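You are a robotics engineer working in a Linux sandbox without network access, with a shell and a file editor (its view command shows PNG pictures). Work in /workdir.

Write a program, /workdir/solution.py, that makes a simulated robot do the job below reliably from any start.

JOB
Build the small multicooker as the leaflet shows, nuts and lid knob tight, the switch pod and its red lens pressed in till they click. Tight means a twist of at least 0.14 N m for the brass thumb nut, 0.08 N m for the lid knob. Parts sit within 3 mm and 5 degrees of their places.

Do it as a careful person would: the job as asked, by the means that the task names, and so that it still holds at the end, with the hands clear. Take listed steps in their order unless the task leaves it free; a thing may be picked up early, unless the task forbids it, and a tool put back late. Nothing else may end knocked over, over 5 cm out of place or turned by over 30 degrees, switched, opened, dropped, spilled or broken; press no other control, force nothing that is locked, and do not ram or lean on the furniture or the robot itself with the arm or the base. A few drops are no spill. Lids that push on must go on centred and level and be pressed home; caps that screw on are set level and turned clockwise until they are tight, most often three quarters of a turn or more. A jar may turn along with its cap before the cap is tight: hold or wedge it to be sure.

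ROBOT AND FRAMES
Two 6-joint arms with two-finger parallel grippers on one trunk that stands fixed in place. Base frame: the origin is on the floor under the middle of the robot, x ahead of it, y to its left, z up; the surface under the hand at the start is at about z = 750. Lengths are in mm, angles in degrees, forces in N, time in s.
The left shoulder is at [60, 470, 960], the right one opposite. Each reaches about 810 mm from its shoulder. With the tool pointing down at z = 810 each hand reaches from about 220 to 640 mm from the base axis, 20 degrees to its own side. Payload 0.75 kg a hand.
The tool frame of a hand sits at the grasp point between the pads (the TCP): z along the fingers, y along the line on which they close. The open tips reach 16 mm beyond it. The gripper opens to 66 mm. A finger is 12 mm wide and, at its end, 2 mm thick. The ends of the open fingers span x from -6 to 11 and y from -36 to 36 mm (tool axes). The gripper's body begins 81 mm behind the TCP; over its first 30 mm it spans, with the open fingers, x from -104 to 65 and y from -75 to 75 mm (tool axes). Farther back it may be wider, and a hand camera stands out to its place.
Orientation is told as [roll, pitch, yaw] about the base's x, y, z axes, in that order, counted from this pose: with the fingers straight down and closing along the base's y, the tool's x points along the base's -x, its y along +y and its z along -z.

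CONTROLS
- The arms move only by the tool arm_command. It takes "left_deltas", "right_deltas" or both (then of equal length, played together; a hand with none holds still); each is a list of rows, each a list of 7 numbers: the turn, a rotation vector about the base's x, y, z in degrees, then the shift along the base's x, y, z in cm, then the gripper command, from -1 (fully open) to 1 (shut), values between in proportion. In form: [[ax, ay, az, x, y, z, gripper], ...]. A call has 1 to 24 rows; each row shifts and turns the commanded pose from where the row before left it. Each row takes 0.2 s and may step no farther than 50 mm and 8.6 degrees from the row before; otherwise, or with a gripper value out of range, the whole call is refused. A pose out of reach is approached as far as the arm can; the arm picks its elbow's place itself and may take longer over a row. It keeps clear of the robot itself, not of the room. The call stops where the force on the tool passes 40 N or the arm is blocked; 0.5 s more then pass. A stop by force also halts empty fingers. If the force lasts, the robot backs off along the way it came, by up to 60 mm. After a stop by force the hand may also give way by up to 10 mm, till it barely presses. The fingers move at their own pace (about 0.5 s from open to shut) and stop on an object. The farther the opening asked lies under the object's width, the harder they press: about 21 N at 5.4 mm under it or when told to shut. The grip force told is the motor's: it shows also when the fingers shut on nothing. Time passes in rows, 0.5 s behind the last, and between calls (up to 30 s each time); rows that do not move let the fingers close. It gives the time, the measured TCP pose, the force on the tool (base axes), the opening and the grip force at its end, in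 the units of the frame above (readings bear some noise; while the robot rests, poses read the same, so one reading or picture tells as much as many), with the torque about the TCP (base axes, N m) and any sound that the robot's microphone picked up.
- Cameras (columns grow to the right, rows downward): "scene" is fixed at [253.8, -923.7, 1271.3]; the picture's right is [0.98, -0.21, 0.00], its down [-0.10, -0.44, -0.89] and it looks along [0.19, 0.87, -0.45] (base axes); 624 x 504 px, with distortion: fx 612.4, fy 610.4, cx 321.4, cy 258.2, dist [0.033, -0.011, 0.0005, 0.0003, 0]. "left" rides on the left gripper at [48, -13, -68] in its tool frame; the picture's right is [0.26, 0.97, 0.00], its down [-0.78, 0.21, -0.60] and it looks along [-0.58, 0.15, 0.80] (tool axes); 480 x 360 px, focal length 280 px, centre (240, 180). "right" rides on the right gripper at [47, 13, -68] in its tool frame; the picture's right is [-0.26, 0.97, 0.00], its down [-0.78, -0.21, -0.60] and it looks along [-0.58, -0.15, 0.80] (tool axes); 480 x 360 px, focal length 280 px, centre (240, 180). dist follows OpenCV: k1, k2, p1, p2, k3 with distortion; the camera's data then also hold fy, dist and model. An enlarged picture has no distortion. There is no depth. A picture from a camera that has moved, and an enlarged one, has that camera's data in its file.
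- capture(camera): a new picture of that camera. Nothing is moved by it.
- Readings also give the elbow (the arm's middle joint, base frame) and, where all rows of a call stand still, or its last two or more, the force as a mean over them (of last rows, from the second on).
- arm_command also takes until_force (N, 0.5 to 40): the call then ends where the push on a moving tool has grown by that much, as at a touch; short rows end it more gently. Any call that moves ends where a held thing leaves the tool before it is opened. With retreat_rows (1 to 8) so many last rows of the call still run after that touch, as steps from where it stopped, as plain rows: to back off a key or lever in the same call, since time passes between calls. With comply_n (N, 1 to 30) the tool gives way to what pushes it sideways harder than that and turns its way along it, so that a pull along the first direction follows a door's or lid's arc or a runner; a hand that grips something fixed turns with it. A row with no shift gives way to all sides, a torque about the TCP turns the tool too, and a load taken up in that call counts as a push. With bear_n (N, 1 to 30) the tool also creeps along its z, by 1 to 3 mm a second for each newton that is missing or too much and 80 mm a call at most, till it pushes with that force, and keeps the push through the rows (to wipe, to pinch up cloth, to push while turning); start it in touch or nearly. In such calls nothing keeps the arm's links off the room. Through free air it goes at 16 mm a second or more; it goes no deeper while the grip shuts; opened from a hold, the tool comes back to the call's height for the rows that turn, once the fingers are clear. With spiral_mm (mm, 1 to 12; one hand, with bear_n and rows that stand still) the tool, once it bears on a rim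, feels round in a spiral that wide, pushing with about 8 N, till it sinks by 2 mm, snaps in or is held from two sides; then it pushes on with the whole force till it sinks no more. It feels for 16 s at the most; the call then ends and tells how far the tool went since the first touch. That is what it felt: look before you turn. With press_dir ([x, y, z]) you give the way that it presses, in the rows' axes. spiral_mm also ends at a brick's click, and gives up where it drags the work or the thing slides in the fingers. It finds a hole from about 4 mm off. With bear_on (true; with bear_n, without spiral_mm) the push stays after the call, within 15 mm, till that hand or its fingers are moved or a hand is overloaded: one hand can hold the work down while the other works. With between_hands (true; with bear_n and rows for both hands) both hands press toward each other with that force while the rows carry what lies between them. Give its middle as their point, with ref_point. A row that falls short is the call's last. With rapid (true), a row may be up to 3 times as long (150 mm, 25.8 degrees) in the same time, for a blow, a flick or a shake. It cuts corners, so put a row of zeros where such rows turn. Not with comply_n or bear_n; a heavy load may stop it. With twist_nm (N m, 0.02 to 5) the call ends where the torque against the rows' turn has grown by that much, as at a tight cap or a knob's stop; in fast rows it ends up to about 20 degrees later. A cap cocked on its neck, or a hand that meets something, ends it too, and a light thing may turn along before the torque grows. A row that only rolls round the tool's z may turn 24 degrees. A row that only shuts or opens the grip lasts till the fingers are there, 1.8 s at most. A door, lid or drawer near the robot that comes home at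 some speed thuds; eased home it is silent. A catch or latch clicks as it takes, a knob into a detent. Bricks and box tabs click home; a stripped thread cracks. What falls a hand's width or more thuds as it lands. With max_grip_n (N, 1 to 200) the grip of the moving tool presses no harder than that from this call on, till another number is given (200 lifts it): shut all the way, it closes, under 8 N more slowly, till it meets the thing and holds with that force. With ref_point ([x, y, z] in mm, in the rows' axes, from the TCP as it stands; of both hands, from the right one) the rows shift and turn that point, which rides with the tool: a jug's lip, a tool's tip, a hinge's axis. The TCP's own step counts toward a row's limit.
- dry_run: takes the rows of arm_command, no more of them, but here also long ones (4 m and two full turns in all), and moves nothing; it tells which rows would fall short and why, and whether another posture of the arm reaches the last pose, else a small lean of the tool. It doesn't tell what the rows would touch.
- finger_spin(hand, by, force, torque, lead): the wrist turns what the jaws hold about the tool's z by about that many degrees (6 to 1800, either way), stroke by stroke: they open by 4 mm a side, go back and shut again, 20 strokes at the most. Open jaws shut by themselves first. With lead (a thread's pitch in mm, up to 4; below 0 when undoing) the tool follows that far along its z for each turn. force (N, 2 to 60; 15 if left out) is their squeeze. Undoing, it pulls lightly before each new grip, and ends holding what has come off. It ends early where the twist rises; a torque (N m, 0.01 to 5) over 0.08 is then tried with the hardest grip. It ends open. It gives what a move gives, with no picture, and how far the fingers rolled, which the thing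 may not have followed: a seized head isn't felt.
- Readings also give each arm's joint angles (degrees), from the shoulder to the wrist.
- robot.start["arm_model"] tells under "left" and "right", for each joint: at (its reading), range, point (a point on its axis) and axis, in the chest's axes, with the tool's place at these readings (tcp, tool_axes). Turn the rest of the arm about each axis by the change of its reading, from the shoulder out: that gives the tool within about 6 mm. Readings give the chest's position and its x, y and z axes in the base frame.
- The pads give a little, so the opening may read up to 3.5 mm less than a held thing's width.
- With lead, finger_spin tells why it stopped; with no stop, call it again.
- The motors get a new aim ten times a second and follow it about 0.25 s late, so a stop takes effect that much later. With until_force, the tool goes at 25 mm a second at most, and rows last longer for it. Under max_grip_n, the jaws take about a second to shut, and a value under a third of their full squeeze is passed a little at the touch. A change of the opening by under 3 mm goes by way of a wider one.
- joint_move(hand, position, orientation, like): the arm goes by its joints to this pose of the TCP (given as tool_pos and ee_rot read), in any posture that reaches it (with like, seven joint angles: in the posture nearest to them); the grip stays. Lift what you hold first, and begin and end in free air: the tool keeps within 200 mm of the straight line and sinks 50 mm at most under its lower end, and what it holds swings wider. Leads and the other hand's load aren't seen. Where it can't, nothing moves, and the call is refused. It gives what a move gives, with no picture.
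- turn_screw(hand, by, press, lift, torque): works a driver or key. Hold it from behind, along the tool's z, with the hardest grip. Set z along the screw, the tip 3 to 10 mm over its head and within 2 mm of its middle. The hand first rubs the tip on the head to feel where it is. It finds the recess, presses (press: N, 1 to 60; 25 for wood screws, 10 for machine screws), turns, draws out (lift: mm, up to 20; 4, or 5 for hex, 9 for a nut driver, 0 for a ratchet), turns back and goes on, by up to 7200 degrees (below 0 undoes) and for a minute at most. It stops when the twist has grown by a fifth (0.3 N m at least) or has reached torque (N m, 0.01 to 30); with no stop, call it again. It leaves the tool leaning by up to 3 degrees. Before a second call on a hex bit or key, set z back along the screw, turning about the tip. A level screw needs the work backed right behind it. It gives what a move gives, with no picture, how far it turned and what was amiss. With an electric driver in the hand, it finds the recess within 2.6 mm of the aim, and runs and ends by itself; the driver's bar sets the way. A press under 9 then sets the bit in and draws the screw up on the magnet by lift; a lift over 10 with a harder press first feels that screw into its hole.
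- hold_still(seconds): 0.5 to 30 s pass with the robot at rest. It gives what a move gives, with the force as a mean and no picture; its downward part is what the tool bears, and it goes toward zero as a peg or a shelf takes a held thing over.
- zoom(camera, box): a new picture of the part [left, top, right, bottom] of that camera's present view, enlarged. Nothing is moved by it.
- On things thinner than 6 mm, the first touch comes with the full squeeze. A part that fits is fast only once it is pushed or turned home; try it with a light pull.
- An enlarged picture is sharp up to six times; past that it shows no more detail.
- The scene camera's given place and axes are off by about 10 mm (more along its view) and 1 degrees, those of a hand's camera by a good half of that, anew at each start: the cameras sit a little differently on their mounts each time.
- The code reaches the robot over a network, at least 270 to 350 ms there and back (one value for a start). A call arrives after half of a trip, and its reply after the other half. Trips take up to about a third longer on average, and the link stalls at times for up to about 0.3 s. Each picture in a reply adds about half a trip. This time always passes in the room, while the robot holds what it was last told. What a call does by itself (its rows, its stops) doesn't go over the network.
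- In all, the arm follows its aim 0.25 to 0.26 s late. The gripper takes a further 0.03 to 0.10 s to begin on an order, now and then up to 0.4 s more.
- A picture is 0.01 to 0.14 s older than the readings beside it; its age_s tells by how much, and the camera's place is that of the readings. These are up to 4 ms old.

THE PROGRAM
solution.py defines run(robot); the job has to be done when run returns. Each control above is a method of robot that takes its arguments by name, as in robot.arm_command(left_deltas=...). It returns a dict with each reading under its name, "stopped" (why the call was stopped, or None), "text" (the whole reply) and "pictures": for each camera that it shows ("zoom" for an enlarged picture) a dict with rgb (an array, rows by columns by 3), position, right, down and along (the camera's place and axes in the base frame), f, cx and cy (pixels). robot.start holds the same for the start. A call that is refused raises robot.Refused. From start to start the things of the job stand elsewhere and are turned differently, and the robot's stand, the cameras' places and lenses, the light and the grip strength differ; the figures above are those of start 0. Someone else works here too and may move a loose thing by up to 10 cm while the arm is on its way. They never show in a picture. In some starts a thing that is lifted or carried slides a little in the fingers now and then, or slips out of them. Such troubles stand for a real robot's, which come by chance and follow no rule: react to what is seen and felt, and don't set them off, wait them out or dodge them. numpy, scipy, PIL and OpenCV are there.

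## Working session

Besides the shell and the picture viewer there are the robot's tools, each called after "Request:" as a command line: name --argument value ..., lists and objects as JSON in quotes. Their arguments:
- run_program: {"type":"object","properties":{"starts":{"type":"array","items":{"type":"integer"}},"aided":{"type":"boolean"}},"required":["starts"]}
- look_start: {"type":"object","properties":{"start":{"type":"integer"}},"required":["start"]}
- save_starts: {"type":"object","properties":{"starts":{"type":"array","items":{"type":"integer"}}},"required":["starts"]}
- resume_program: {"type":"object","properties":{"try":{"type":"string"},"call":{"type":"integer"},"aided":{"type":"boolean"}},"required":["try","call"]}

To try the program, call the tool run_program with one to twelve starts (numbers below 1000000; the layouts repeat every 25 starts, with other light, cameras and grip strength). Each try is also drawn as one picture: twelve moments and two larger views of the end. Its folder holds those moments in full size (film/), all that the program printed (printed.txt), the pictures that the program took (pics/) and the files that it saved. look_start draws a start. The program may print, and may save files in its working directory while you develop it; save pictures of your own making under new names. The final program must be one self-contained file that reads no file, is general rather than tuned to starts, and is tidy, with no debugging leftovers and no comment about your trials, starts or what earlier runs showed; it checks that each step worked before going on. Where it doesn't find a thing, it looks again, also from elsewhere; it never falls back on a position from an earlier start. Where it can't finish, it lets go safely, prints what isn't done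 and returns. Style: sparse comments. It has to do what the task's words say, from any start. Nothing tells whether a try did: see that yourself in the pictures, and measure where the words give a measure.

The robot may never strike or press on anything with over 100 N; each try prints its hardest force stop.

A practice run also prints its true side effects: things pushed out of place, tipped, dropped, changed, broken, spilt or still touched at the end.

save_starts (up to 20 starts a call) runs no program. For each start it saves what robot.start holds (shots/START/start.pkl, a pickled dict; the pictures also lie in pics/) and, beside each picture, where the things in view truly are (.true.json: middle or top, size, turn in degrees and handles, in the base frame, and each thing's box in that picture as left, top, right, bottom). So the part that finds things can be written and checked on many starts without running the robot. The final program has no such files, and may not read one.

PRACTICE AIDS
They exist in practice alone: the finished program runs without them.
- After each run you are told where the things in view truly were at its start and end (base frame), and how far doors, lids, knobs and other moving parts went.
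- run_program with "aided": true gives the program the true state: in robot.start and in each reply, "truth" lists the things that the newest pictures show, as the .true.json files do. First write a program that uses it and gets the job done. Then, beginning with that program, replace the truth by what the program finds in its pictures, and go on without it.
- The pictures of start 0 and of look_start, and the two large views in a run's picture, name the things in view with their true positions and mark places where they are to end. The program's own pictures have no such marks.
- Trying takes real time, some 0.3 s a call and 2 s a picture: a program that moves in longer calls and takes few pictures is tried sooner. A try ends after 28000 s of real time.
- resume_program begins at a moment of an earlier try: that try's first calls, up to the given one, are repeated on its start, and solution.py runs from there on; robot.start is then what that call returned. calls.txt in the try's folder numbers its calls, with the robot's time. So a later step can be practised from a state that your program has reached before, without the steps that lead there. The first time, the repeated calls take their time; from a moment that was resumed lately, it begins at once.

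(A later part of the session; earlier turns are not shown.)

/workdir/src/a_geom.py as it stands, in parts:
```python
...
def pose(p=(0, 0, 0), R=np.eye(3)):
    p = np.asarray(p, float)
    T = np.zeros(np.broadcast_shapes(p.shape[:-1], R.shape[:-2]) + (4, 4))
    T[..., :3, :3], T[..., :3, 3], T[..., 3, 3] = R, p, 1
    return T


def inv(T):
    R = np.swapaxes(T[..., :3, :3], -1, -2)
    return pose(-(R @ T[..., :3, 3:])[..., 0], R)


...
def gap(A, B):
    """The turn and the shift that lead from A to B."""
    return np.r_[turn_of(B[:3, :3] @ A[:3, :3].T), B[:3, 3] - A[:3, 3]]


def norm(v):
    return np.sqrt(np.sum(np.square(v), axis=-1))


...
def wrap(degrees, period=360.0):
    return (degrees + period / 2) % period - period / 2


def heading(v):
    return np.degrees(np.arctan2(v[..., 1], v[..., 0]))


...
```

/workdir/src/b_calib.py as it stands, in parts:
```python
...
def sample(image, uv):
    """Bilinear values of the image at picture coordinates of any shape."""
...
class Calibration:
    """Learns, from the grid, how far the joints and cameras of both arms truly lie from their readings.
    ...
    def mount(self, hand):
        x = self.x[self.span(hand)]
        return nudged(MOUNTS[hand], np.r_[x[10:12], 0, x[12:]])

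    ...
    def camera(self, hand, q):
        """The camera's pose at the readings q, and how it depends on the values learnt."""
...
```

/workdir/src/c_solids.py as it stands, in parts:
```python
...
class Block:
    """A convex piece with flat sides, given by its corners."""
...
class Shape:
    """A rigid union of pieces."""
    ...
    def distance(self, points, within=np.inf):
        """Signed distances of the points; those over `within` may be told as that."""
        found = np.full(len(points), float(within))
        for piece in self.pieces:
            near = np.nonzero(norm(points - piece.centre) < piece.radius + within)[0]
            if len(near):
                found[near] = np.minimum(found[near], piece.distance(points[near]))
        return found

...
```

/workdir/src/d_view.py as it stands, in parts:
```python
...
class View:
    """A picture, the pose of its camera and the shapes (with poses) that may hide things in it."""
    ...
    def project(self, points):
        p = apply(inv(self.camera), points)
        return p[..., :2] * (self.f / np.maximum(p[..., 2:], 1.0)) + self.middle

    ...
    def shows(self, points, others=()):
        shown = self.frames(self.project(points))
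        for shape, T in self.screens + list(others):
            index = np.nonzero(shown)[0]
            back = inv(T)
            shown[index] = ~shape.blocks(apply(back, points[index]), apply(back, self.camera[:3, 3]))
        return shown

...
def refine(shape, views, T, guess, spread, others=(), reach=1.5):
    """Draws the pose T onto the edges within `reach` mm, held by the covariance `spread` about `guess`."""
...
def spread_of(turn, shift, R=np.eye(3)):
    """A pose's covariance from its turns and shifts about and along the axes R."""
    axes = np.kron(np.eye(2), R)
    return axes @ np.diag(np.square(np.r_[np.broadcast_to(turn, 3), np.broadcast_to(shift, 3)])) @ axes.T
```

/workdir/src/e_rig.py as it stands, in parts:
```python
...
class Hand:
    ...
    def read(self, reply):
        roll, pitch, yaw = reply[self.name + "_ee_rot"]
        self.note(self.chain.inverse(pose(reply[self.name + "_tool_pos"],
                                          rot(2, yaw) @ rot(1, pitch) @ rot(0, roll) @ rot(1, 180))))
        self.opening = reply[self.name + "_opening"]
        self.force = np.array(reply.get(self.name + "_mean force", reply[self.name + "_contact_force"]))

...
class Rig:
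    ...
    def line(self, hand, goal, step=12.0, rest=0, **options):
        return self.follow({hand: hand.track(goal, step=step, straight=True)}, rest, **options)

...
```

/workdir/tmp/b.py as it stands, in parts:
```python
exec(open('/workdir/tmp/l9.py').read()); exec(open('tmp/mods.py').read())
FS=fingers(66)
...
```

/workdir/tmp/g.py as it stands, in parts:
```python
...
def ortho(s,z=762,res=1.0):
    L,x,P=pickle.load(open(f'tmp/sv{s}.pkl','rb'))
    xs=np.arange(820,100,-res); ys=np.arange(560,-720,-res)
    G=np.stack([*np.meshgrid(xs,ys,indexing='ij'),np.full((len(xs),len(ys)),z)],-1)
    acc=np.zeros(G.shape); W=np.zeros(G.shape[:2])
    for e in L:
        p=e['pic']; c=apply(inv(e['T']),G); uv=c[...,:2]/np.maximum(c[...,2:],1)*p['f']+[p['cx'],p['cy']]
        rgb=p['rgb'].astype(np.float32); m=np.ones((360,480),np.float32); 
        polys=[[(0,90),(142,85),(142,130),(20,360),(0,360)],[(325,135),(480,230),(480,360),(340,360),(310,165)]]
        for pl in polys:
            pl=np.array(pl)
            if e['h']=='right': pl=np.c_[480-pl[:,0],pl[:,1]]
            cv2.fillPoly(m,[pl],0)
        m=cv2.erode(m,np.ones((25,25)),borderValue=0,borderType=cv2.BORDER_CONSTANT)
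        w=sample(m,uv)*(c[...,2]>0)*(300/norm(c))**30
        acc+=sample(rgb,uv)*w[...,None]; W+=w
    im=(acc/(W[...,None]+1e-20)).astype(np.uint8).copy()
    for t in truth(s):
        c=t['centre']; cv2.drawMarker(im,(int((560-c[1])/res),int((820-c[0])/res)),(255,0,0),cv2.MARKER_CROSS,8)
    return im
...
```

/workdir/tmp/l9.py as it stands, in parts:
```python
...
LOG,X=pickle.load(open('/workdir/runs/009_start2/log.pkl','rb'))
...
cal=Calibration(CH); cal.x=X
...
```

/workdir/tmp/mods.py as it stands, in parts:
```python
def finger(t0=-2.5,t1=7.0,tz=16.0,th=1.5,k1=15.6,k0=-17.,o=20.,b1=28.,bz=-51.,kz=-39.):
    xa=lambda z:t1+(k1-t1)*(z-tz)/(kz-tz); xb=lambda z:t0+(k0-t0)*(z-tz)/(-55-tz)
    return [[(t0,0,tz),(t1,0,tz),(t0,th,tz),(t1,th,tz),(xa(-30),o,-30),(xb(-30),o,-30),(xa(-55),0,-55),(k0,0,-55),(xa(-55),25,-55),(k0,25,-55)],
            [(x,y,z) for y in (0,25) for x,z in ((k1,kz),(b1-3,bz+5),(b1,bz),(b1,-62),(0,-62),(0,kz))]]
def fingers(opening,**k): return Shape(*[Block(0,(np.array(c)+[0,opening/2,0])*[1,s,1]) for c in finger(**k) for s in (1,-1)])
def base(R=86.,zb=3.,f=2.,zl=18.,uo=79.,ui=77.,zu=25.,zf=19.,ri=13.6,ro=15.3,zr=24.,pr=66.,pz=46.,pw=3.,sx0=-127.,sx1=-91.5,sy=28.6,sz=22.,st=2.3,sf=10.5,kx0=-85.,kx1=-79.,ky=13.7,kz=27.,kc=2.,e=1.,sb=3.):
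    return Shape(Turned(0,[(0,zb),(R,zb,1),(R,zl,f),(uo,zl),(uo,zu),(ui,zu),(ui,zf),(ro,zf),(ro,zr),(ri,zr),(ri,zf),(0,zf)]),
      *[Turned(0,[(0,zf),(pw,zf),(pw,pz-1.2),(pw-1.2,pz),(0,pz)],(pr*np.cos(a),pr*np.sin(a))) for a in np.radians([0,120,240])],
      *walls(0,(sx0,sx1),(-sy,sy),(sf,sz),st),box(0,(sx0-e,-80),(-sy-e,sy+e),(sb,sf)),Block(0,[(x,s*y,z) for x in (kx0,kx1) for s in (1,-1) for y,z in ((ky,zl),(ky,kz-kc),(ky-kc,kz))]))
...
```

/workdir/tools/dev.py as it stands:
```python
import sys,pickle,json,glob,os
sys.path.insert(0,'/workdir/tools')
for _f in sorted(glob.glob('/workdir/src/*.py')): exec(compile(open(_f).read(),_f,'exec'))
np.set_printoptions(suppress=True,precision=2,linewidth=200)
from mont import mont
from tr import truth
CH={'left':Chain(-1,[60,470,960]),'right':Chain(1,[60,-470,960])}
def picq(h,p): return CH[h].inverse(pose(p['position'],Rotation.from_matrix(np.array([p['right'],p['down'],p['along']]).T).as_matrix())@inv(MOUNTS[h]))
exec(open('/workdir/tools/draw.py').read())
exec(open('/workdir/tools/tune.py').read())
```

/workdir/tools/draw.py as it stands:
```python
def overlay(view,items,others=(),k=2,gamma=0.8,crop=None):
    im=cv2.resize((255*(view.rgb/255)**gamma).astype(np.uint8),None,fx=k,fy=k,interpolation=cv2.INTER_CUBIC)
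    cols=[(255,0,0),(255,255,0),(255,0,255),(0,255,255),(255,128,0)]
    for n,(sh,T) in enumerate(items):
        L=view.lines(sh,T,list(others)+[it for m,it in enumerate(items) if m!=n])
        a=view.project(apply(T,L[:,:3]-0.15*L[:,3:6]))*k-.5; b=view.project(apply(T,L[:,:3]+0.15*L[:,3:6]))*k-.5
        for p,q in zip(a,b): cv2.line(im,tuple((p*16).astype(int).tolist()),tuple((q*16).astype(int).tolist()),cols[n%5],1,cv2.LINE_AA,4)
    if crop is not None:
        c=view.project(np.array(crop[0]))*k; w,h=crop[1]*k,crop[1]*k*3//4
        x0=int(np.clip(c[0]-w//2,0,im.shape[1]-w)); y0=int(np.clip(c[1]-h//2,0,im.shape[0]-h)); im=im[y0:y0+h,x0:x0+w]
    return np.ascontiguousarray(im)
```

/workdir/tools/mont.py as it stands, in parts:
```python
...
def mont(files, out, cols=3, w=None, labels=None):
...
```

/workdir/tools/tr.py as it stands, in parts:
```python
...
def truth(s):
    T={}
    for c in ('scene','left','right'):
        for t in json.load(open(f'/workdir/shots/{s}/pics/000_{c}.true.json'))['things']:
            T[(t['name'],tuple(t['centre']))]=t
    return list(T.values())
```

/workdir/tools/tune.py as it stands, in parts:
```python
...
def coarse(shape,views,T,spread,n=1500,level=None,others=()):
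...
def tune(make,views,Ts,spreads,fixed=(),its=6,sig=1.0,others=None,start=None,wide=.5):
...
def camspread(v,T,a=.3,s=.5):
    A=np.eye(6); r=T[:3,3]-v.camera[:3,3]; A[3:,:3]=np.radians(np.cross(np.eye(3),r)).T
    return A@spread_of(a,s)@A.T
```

View /workdir/tmp/m1.png

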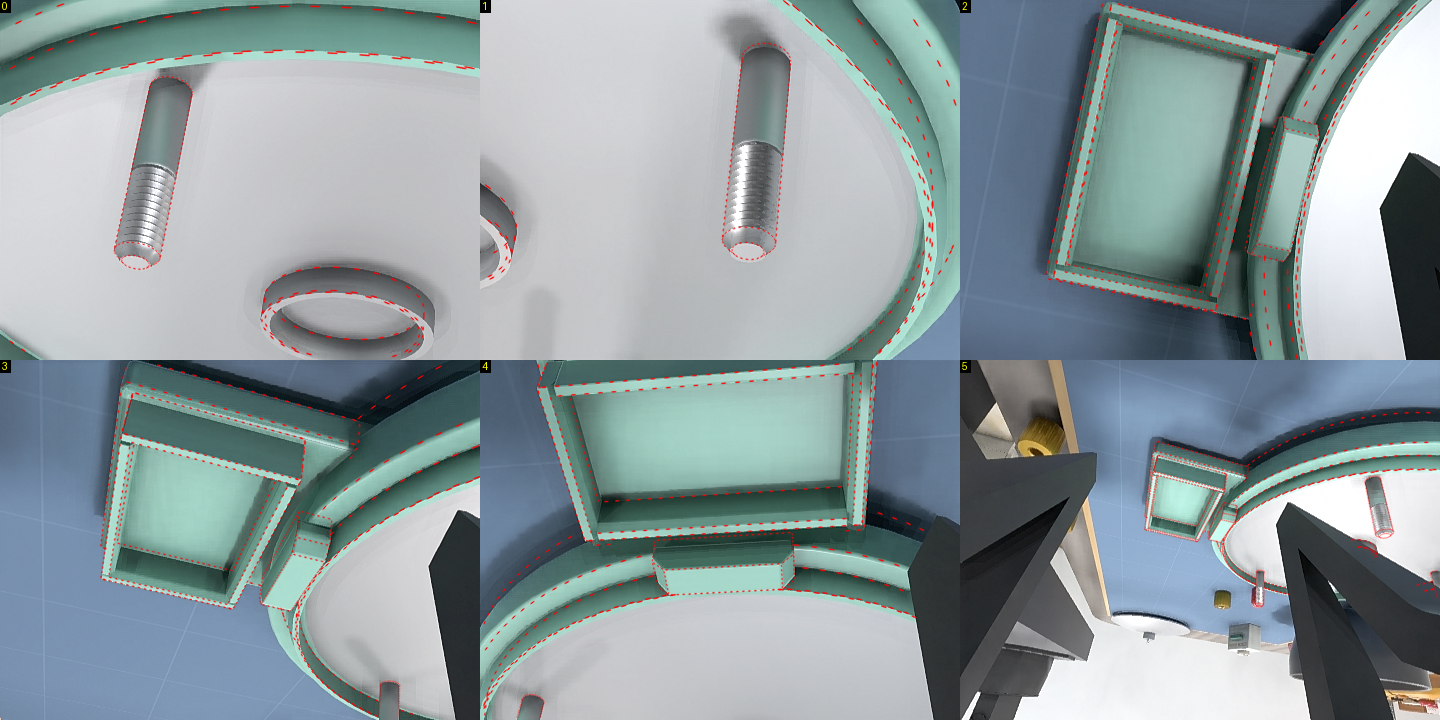

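View /workdir/tmp/m2.png

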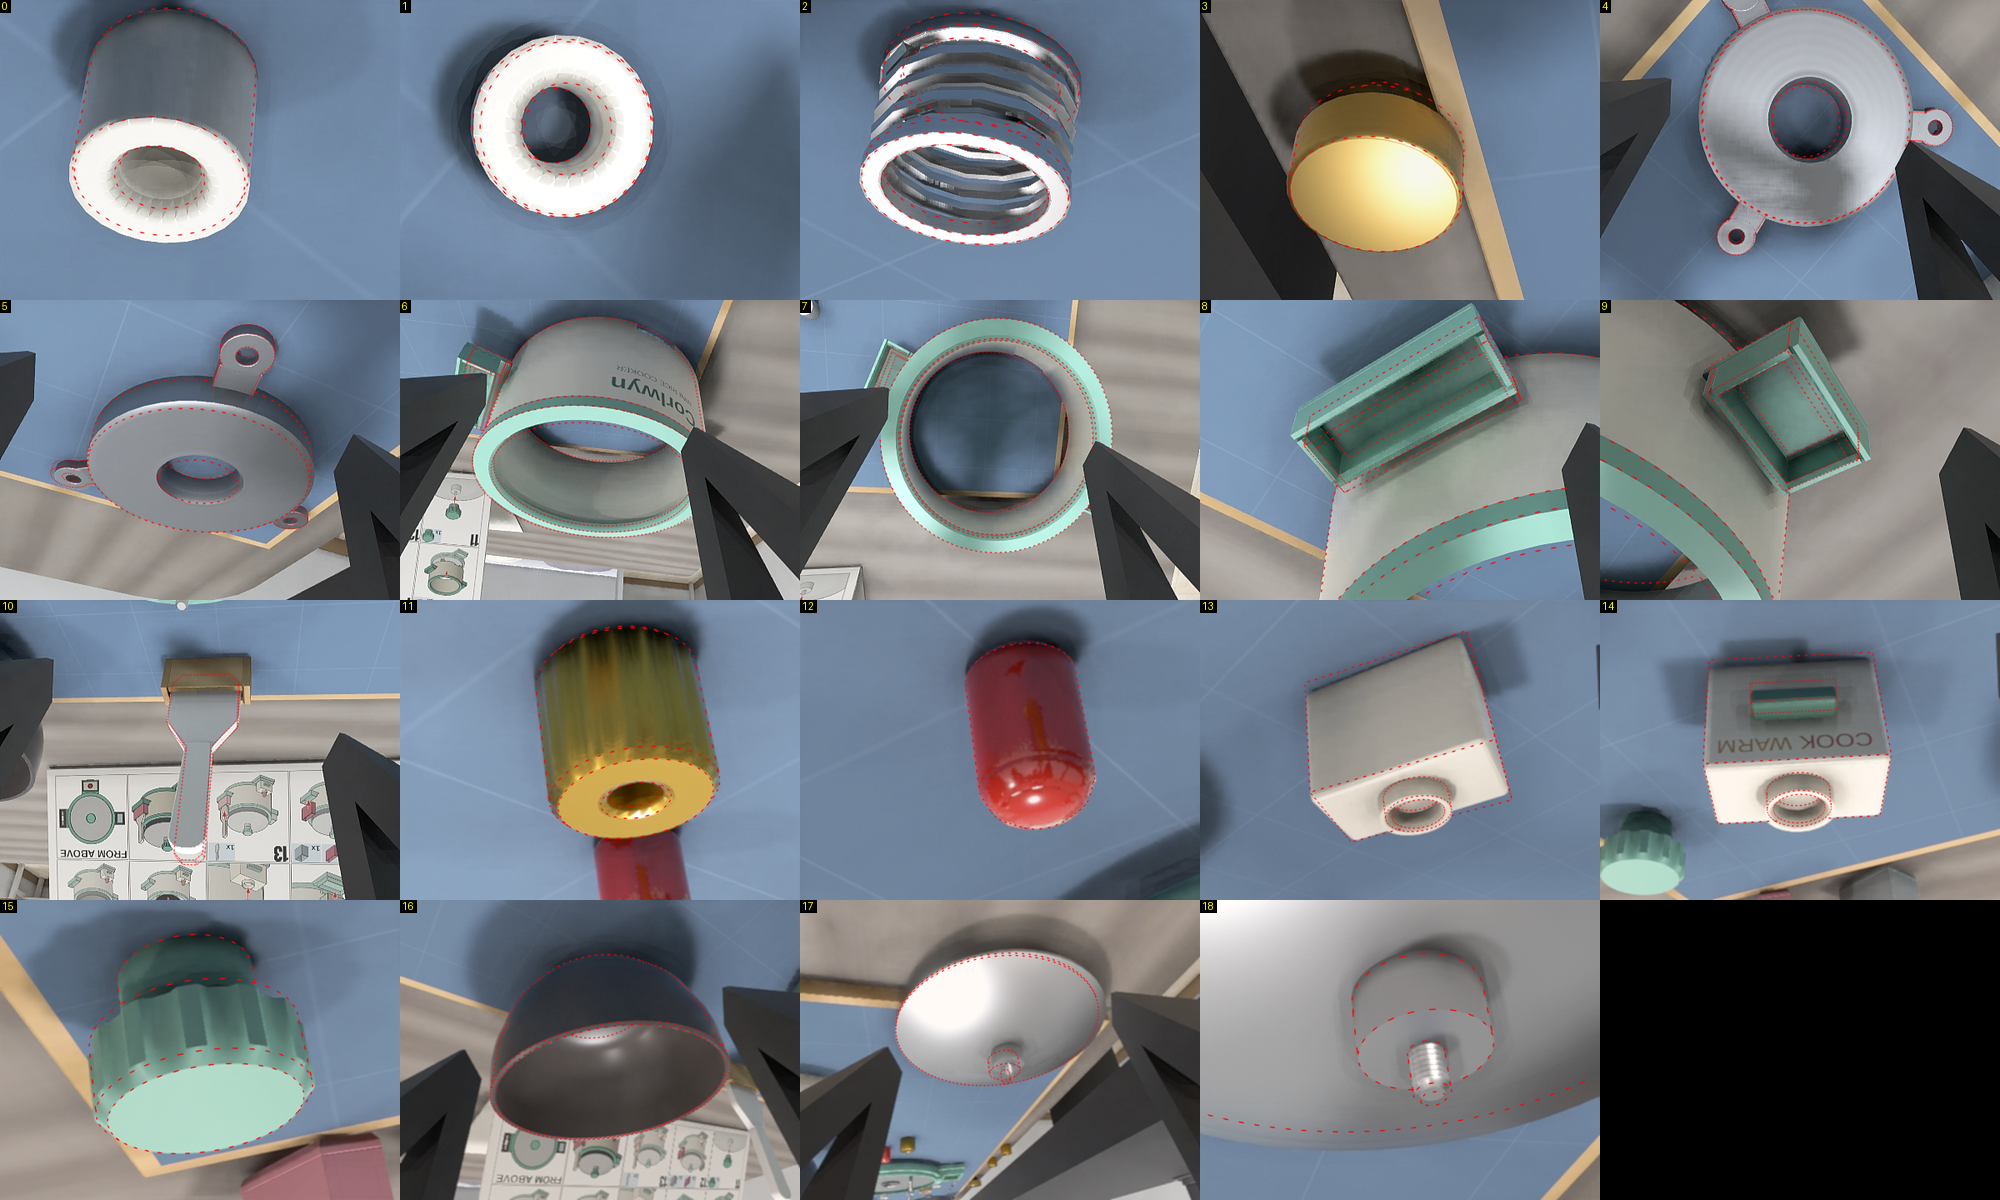

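```bash
cd /workdir
cat > tmp/a.py <<'E'
exec(open('/workdir/tmp/l9.py').read()); exec(open('tmp/mods.py').read())
FS=fingers(66); B=base()
out=[]
for s in (0,5,9):
    es,x,P=pickle.load(open(f'tmp/sv{s}.pkl','rb')); c=Calibration(CH); c.x=x
    vs=[View(e['pic'],e['T'],[(FS,e['T']@inv(c.mount(e['h'])))]) for e in es if e['T'] is not None]
    pad=[t for t in truth(s) if 'rice' in t['name']][0]['centre']
    T0=pose([pad[0]-148,pad[1],762]); sp=spread_of([.05,.05,1],[7,5,.2]); vb=[v for v in vs if v.shows(T0[None,:3,3])[0]]
    f=refine(B,vb,coarse(B,vb,T0,sp),T0,sp); print(s,f.T[:3,3],heading(f.T[:3,0]),wrap(f.T[:2,3]-x[30:],50),pad,f.share)
    gx,gy=np.meshgrid(np.arange(420,-260,-1.),np.arange(620,-620,-1.),indexing='ij')
    Pw=np.c_[gx.ravel(),gy.ravel(),0*gx.ravel()]+np.r_[f.T[:2,3],762]; best=np.full(len(Pw),1e9); im=np.zeros((len(Pw),3))
    for v in vs:
        d=Pw-v.camera[:3,3]; cost=norm(d)**2/-d[:,2]; i=np.nonzero(cost<best)[0]; i=i[v.shows(Pw[i])]; best[i]=cost[i]; im[i]=sample(v.rgb,v.project(Pw[i]))
    im=im.reshape(gx.shape+(3,)).astype(np.uint8).copy()
    for k in range(-600,601,100):
        cv2.putText(im,str(k),(620-k-12,675),0,.4,(255,255,0)); cv2.line(im,(620-k,650),(620-k,662),(255,255,0))
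        cv2.putText(im,str(k),(14,420-k+4),0,.4,(255,255,0)); cv2.line(im,(0,420-k),(12,420-k),(255,255,0))
    out.append(im)
mont(out,'tmp/m1.png',1)
E
python3 tmp/a.py
```

```text
0 [449.29  30.14 762.13] 0.049810683647137505 [-3.64 -9.14] [593.0, 29.0, 829.0] 0.5527169519202604
5 [493.52  77.81 761.92] 0.19881327936886925 [-3.81 -8.86] [643.0, 79.0, 829.0] 0.5227458979210526
9 [546.45  31.46 762.38] 0.21752185091441908 [-3.9  -8.84] [693.0, 29.0, 829.0] 0.6154972413496039
```

View /workdir/tmp/m1.png

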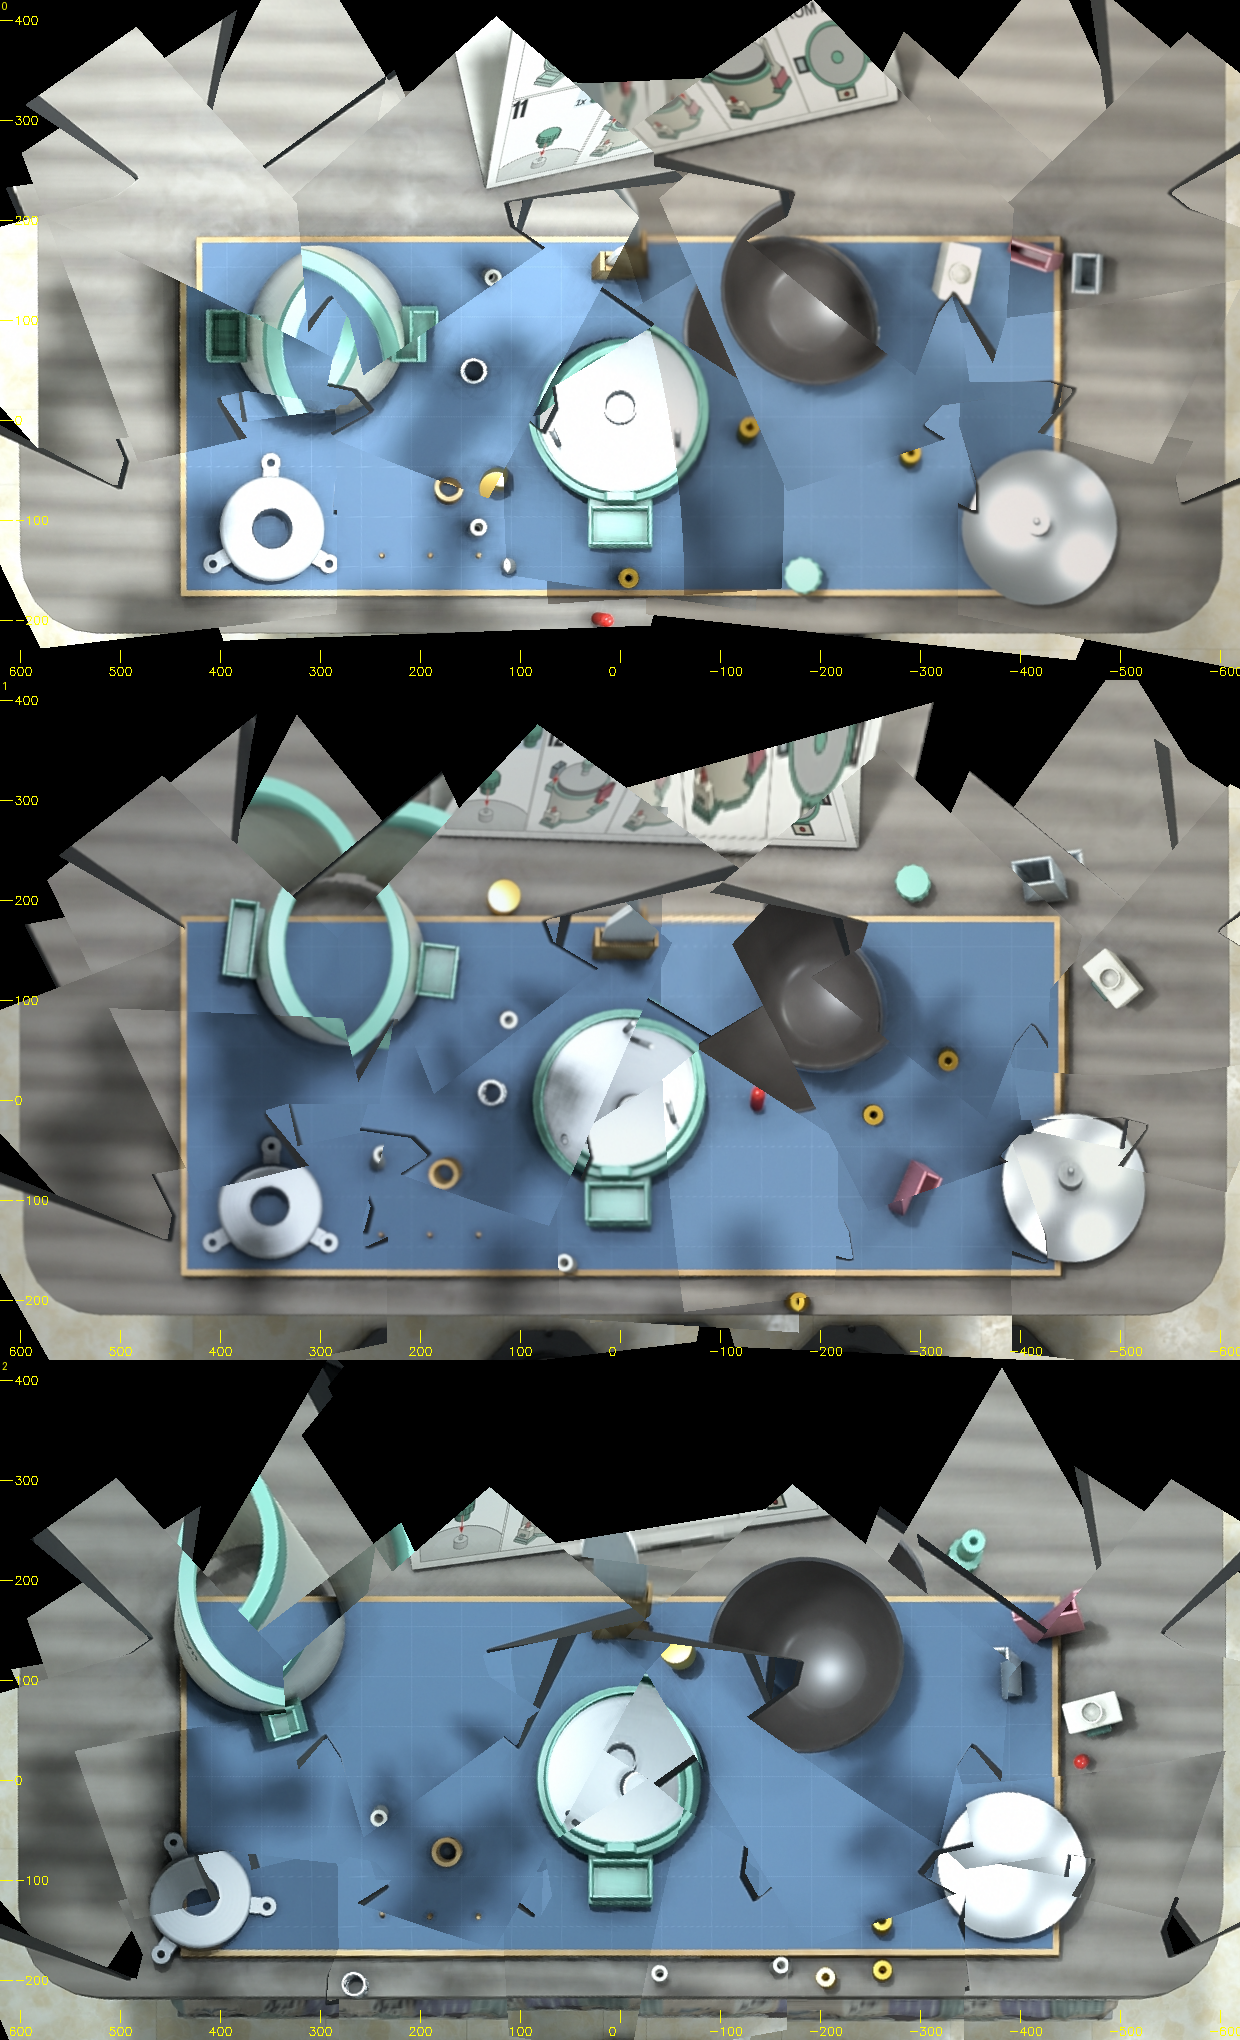

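```bash
cd /workdir
python3 - <<'E'
s=open('src/c_solids.py').read()
s=s.replace('''        found = np.full(len(points), float(within))
''','''        found = np.zeros(len(points)) + within
''')
open('src/c_solids.py','w').write(s)
E
cat > tmp/a.py <<'E'
exec(open('/workdir/tmp/l9.py').read()); exec(open('tmp/mods.py').read())
# finger tuning: tool frame, from all starts' survey pictures with calibrated mounts
vs=[];ops=[]
for s in range(12):
    es,x,P=pickle.load(open(f'tmp/sv{s}.pkl','rb')); c=Calibration(CH); c.x=x
    for h in ('left','right'):
        ims=[e['pic']['rgb'] for e in es if e['h']==h]
        p=dict(es[0]['pic']); p['rgb']=np.median(ims,0); vs.append(View(p,c.mount(h)))
def fing(t0=-2.5,t1=7.0,tz=16.,th=1.5,k1=15.6,k0=-17.,o=20.,y=33.,sl=0.): 
    return Shape(*[Block(0,(np.array(c)+[0,y,0]+np.outer(16-np.array(c)[:,2],[0,sl/50,0]))*[1,s,1]) for c in finger(t0,t1,tz,th,k1,k0,o) for s in (1,-1)])
sh=fing(); T0=np.eye(4); Ts=[]; S=[]
for v in vs:
    sp=camspread(v,T0,.4,1.8); f=refine(sh,[v],coarse(sh,[v],T0,sp),T0,sp); Ts.append(f.T); S.append(sp)
sh,Ts,par=tune(fing,vs,Ts,S,fixed=('y','tz'),sig=3,wide=1.5)
G=np.array([gap(T0,T) for T in Ts]); print(G[::2].mean(0),G[1::2].mean(0),G.std(0))
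mont([overlay(v,[(sh,T)],k=1,gamma=.5) for v,T in list(zip(vs,Ts))[:6]],'tmp/m1.png',3)
E
python3 tmp/a.py
```

```text
fing t0=-1.13, t1=8.89, th=1.32, k1=20.03, k0=-20.34, o=16.16, sl=2.01
[-1.1  -1.26 -0.3  -0.64 -0.54  0.44] [ 1.   -1.35  0.23 -0.9   0.08  1.13] [1.14 0.39 0.55 1.01 1.21 2.  ]
```

View /workdir/tmp/m1.png

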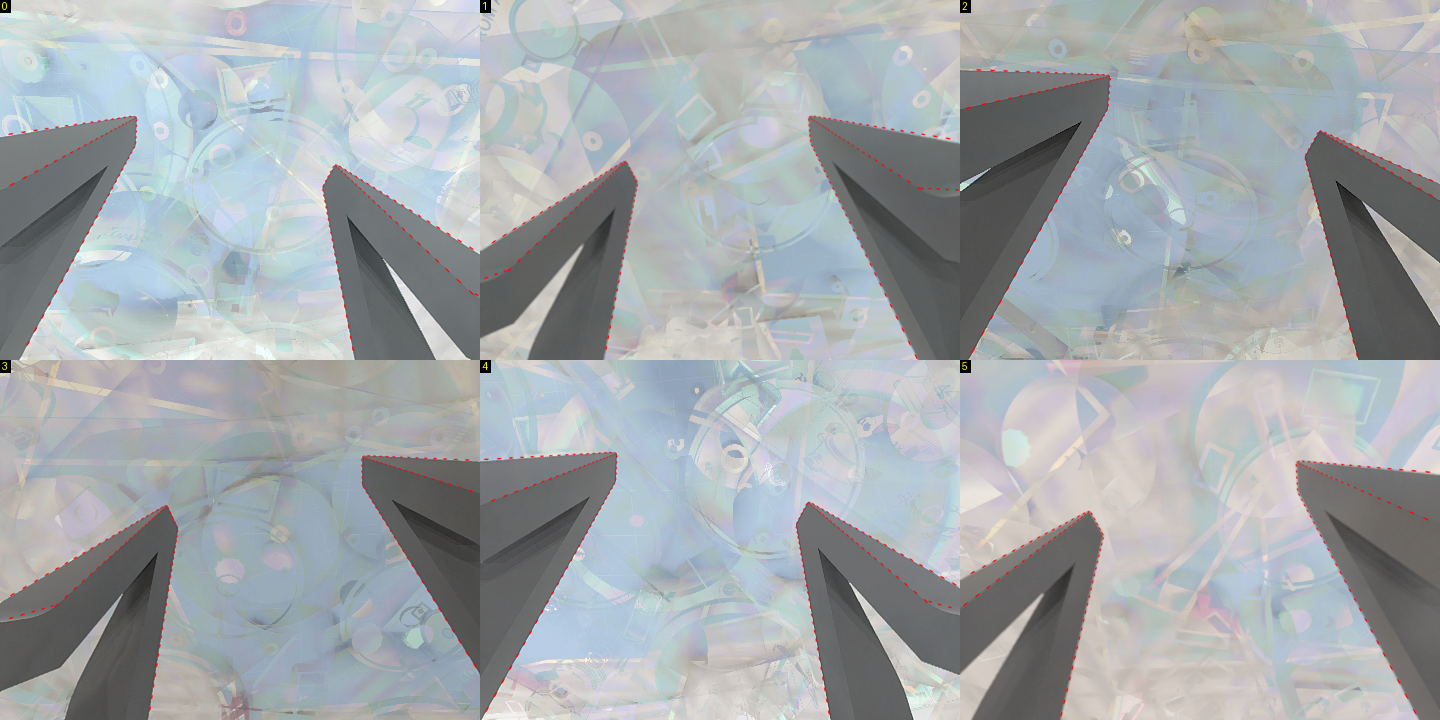

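```bash
cd /workdir && cat > tmp/a.py <<'E'
exec(open('/workdir/tmp/l9.py').read()); exec(open('tmp/mods.py').read())
vs=[];ops=[]
for s in range(12):
    es,x,P=pickle.load(open(f'tmp/sv{s}.pkl','rb')); c=Calibration(CH); c.x=x
    for h in ('left','right'):
        ims=[e['pic']['rgb'] for e in es if e['h']==h]
        p=dict(es[0]['pic']); p['rgb']=np.median(ims,0); vs.append(View(p,c.mount(h)))
def half(t0,t1,th,k1,k0,o,sl,tz=16):
    xa=lambda z:t1+(k1-t1)*(z-tz)/(-39-tz); xb=lambda z:t0+(k0-t0)*(z-tz)/(-55-tz); yi=lambda z:sl*(16-z)/50
    return np.array([(t0,0,tz),(t1,0,tz),(t0,th,tz),(t1,th,tz),(xa(-30),o,-30),(xb(-30),o,-30)]+[(x,y,-55) for x in (xa(-55),k0) for y in (yi(-55),25)])
def fing(t0=-1.5,t1=8.5,th=1.3,k1=19.,k0=-19.,o=18.,y=33.,sl=3.): 
    return Shape(*[Block(0,(half(t0,t1,th,k1,k0,o,sl)+[0,y,0])*[1,s,1]) for s in (1,-1)])
T0=np.eye(4)
for sl in (3.,6.):
  sh=fing(sl=sl); Ts=[]; S=[]
  for v in vs:
    sp=camspread(v,T0,.4,1.8); f=refine(sh,[v],coarse(sh,[v],T0,sp),T0,sp); Ts.append(f.T); S.append(camspread(v,T0,.06,1.5))
  sh,Ts,par=tune(fing,vs,Ts,S,sig=4,wide=1.5,start=dict(sl=sl),its=9)
  G=np.array([gap(T0,T) for T in Ts]); print(G[::2].mean(0),G[1::2].mean(0),G.std(0), np.mean([refine(sh,[v],T,T,s,reach=.3).share for v,T,s in zip(vs,Ts,S)]))
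ims=[]
for i in (14,16,18,20,22,24):
    e=LOG[i]; v=View(e['pic'],cal.mount(e['h'])); s2=fing(**{**par,'y':par['y']-33+e['opening']/2})
    if i in(14,20): sp=camspread(v,T0,.2,1.8); T=refine(s2,[v],coarse(s2,[v],T0,sp),T0,sp).T; print(gap(T0,T))
    ims.append(overlay(v,[(s2,T)],k=1,gamma=.5))
mont(ims,'tmp/m1.png',3)
E
python3 tmp/a.py
```

```text
fing t0=-3.09?, t1=7.41?, th=1.65, k1=16.78?, k0=-31.43?, o=23.19, y=34.77, sl=5.47
[ 0.3  -0.97  0.32 -0.7   0.88  3.75] [-0.25 -1.17 -0.21 -1.59 -1.08  5.41] [0.38 0.32 0.38 1.07 1.45 1.84] 0.8189300208856158
fing t0=-1.49?, t1=8.58?, th=-1.51, k1=19.88?, k0=-25.99?, o=20.49, y=34.90, sl=3.68
[-0.01  0.36  0.25 -0.73  0.27  0.45] [ 0.13  0.35 -0.12 -1.41 -0.43  2.  ] [0.2  0.13 0.3  0.95 1.14 1.7 ] 0.8438242681537407
[-0.04  0.4   0.41 -1.5  -0.2   0.83]
[-0.05  0.3   0.33 -1.63 -0.26  0.97]
```

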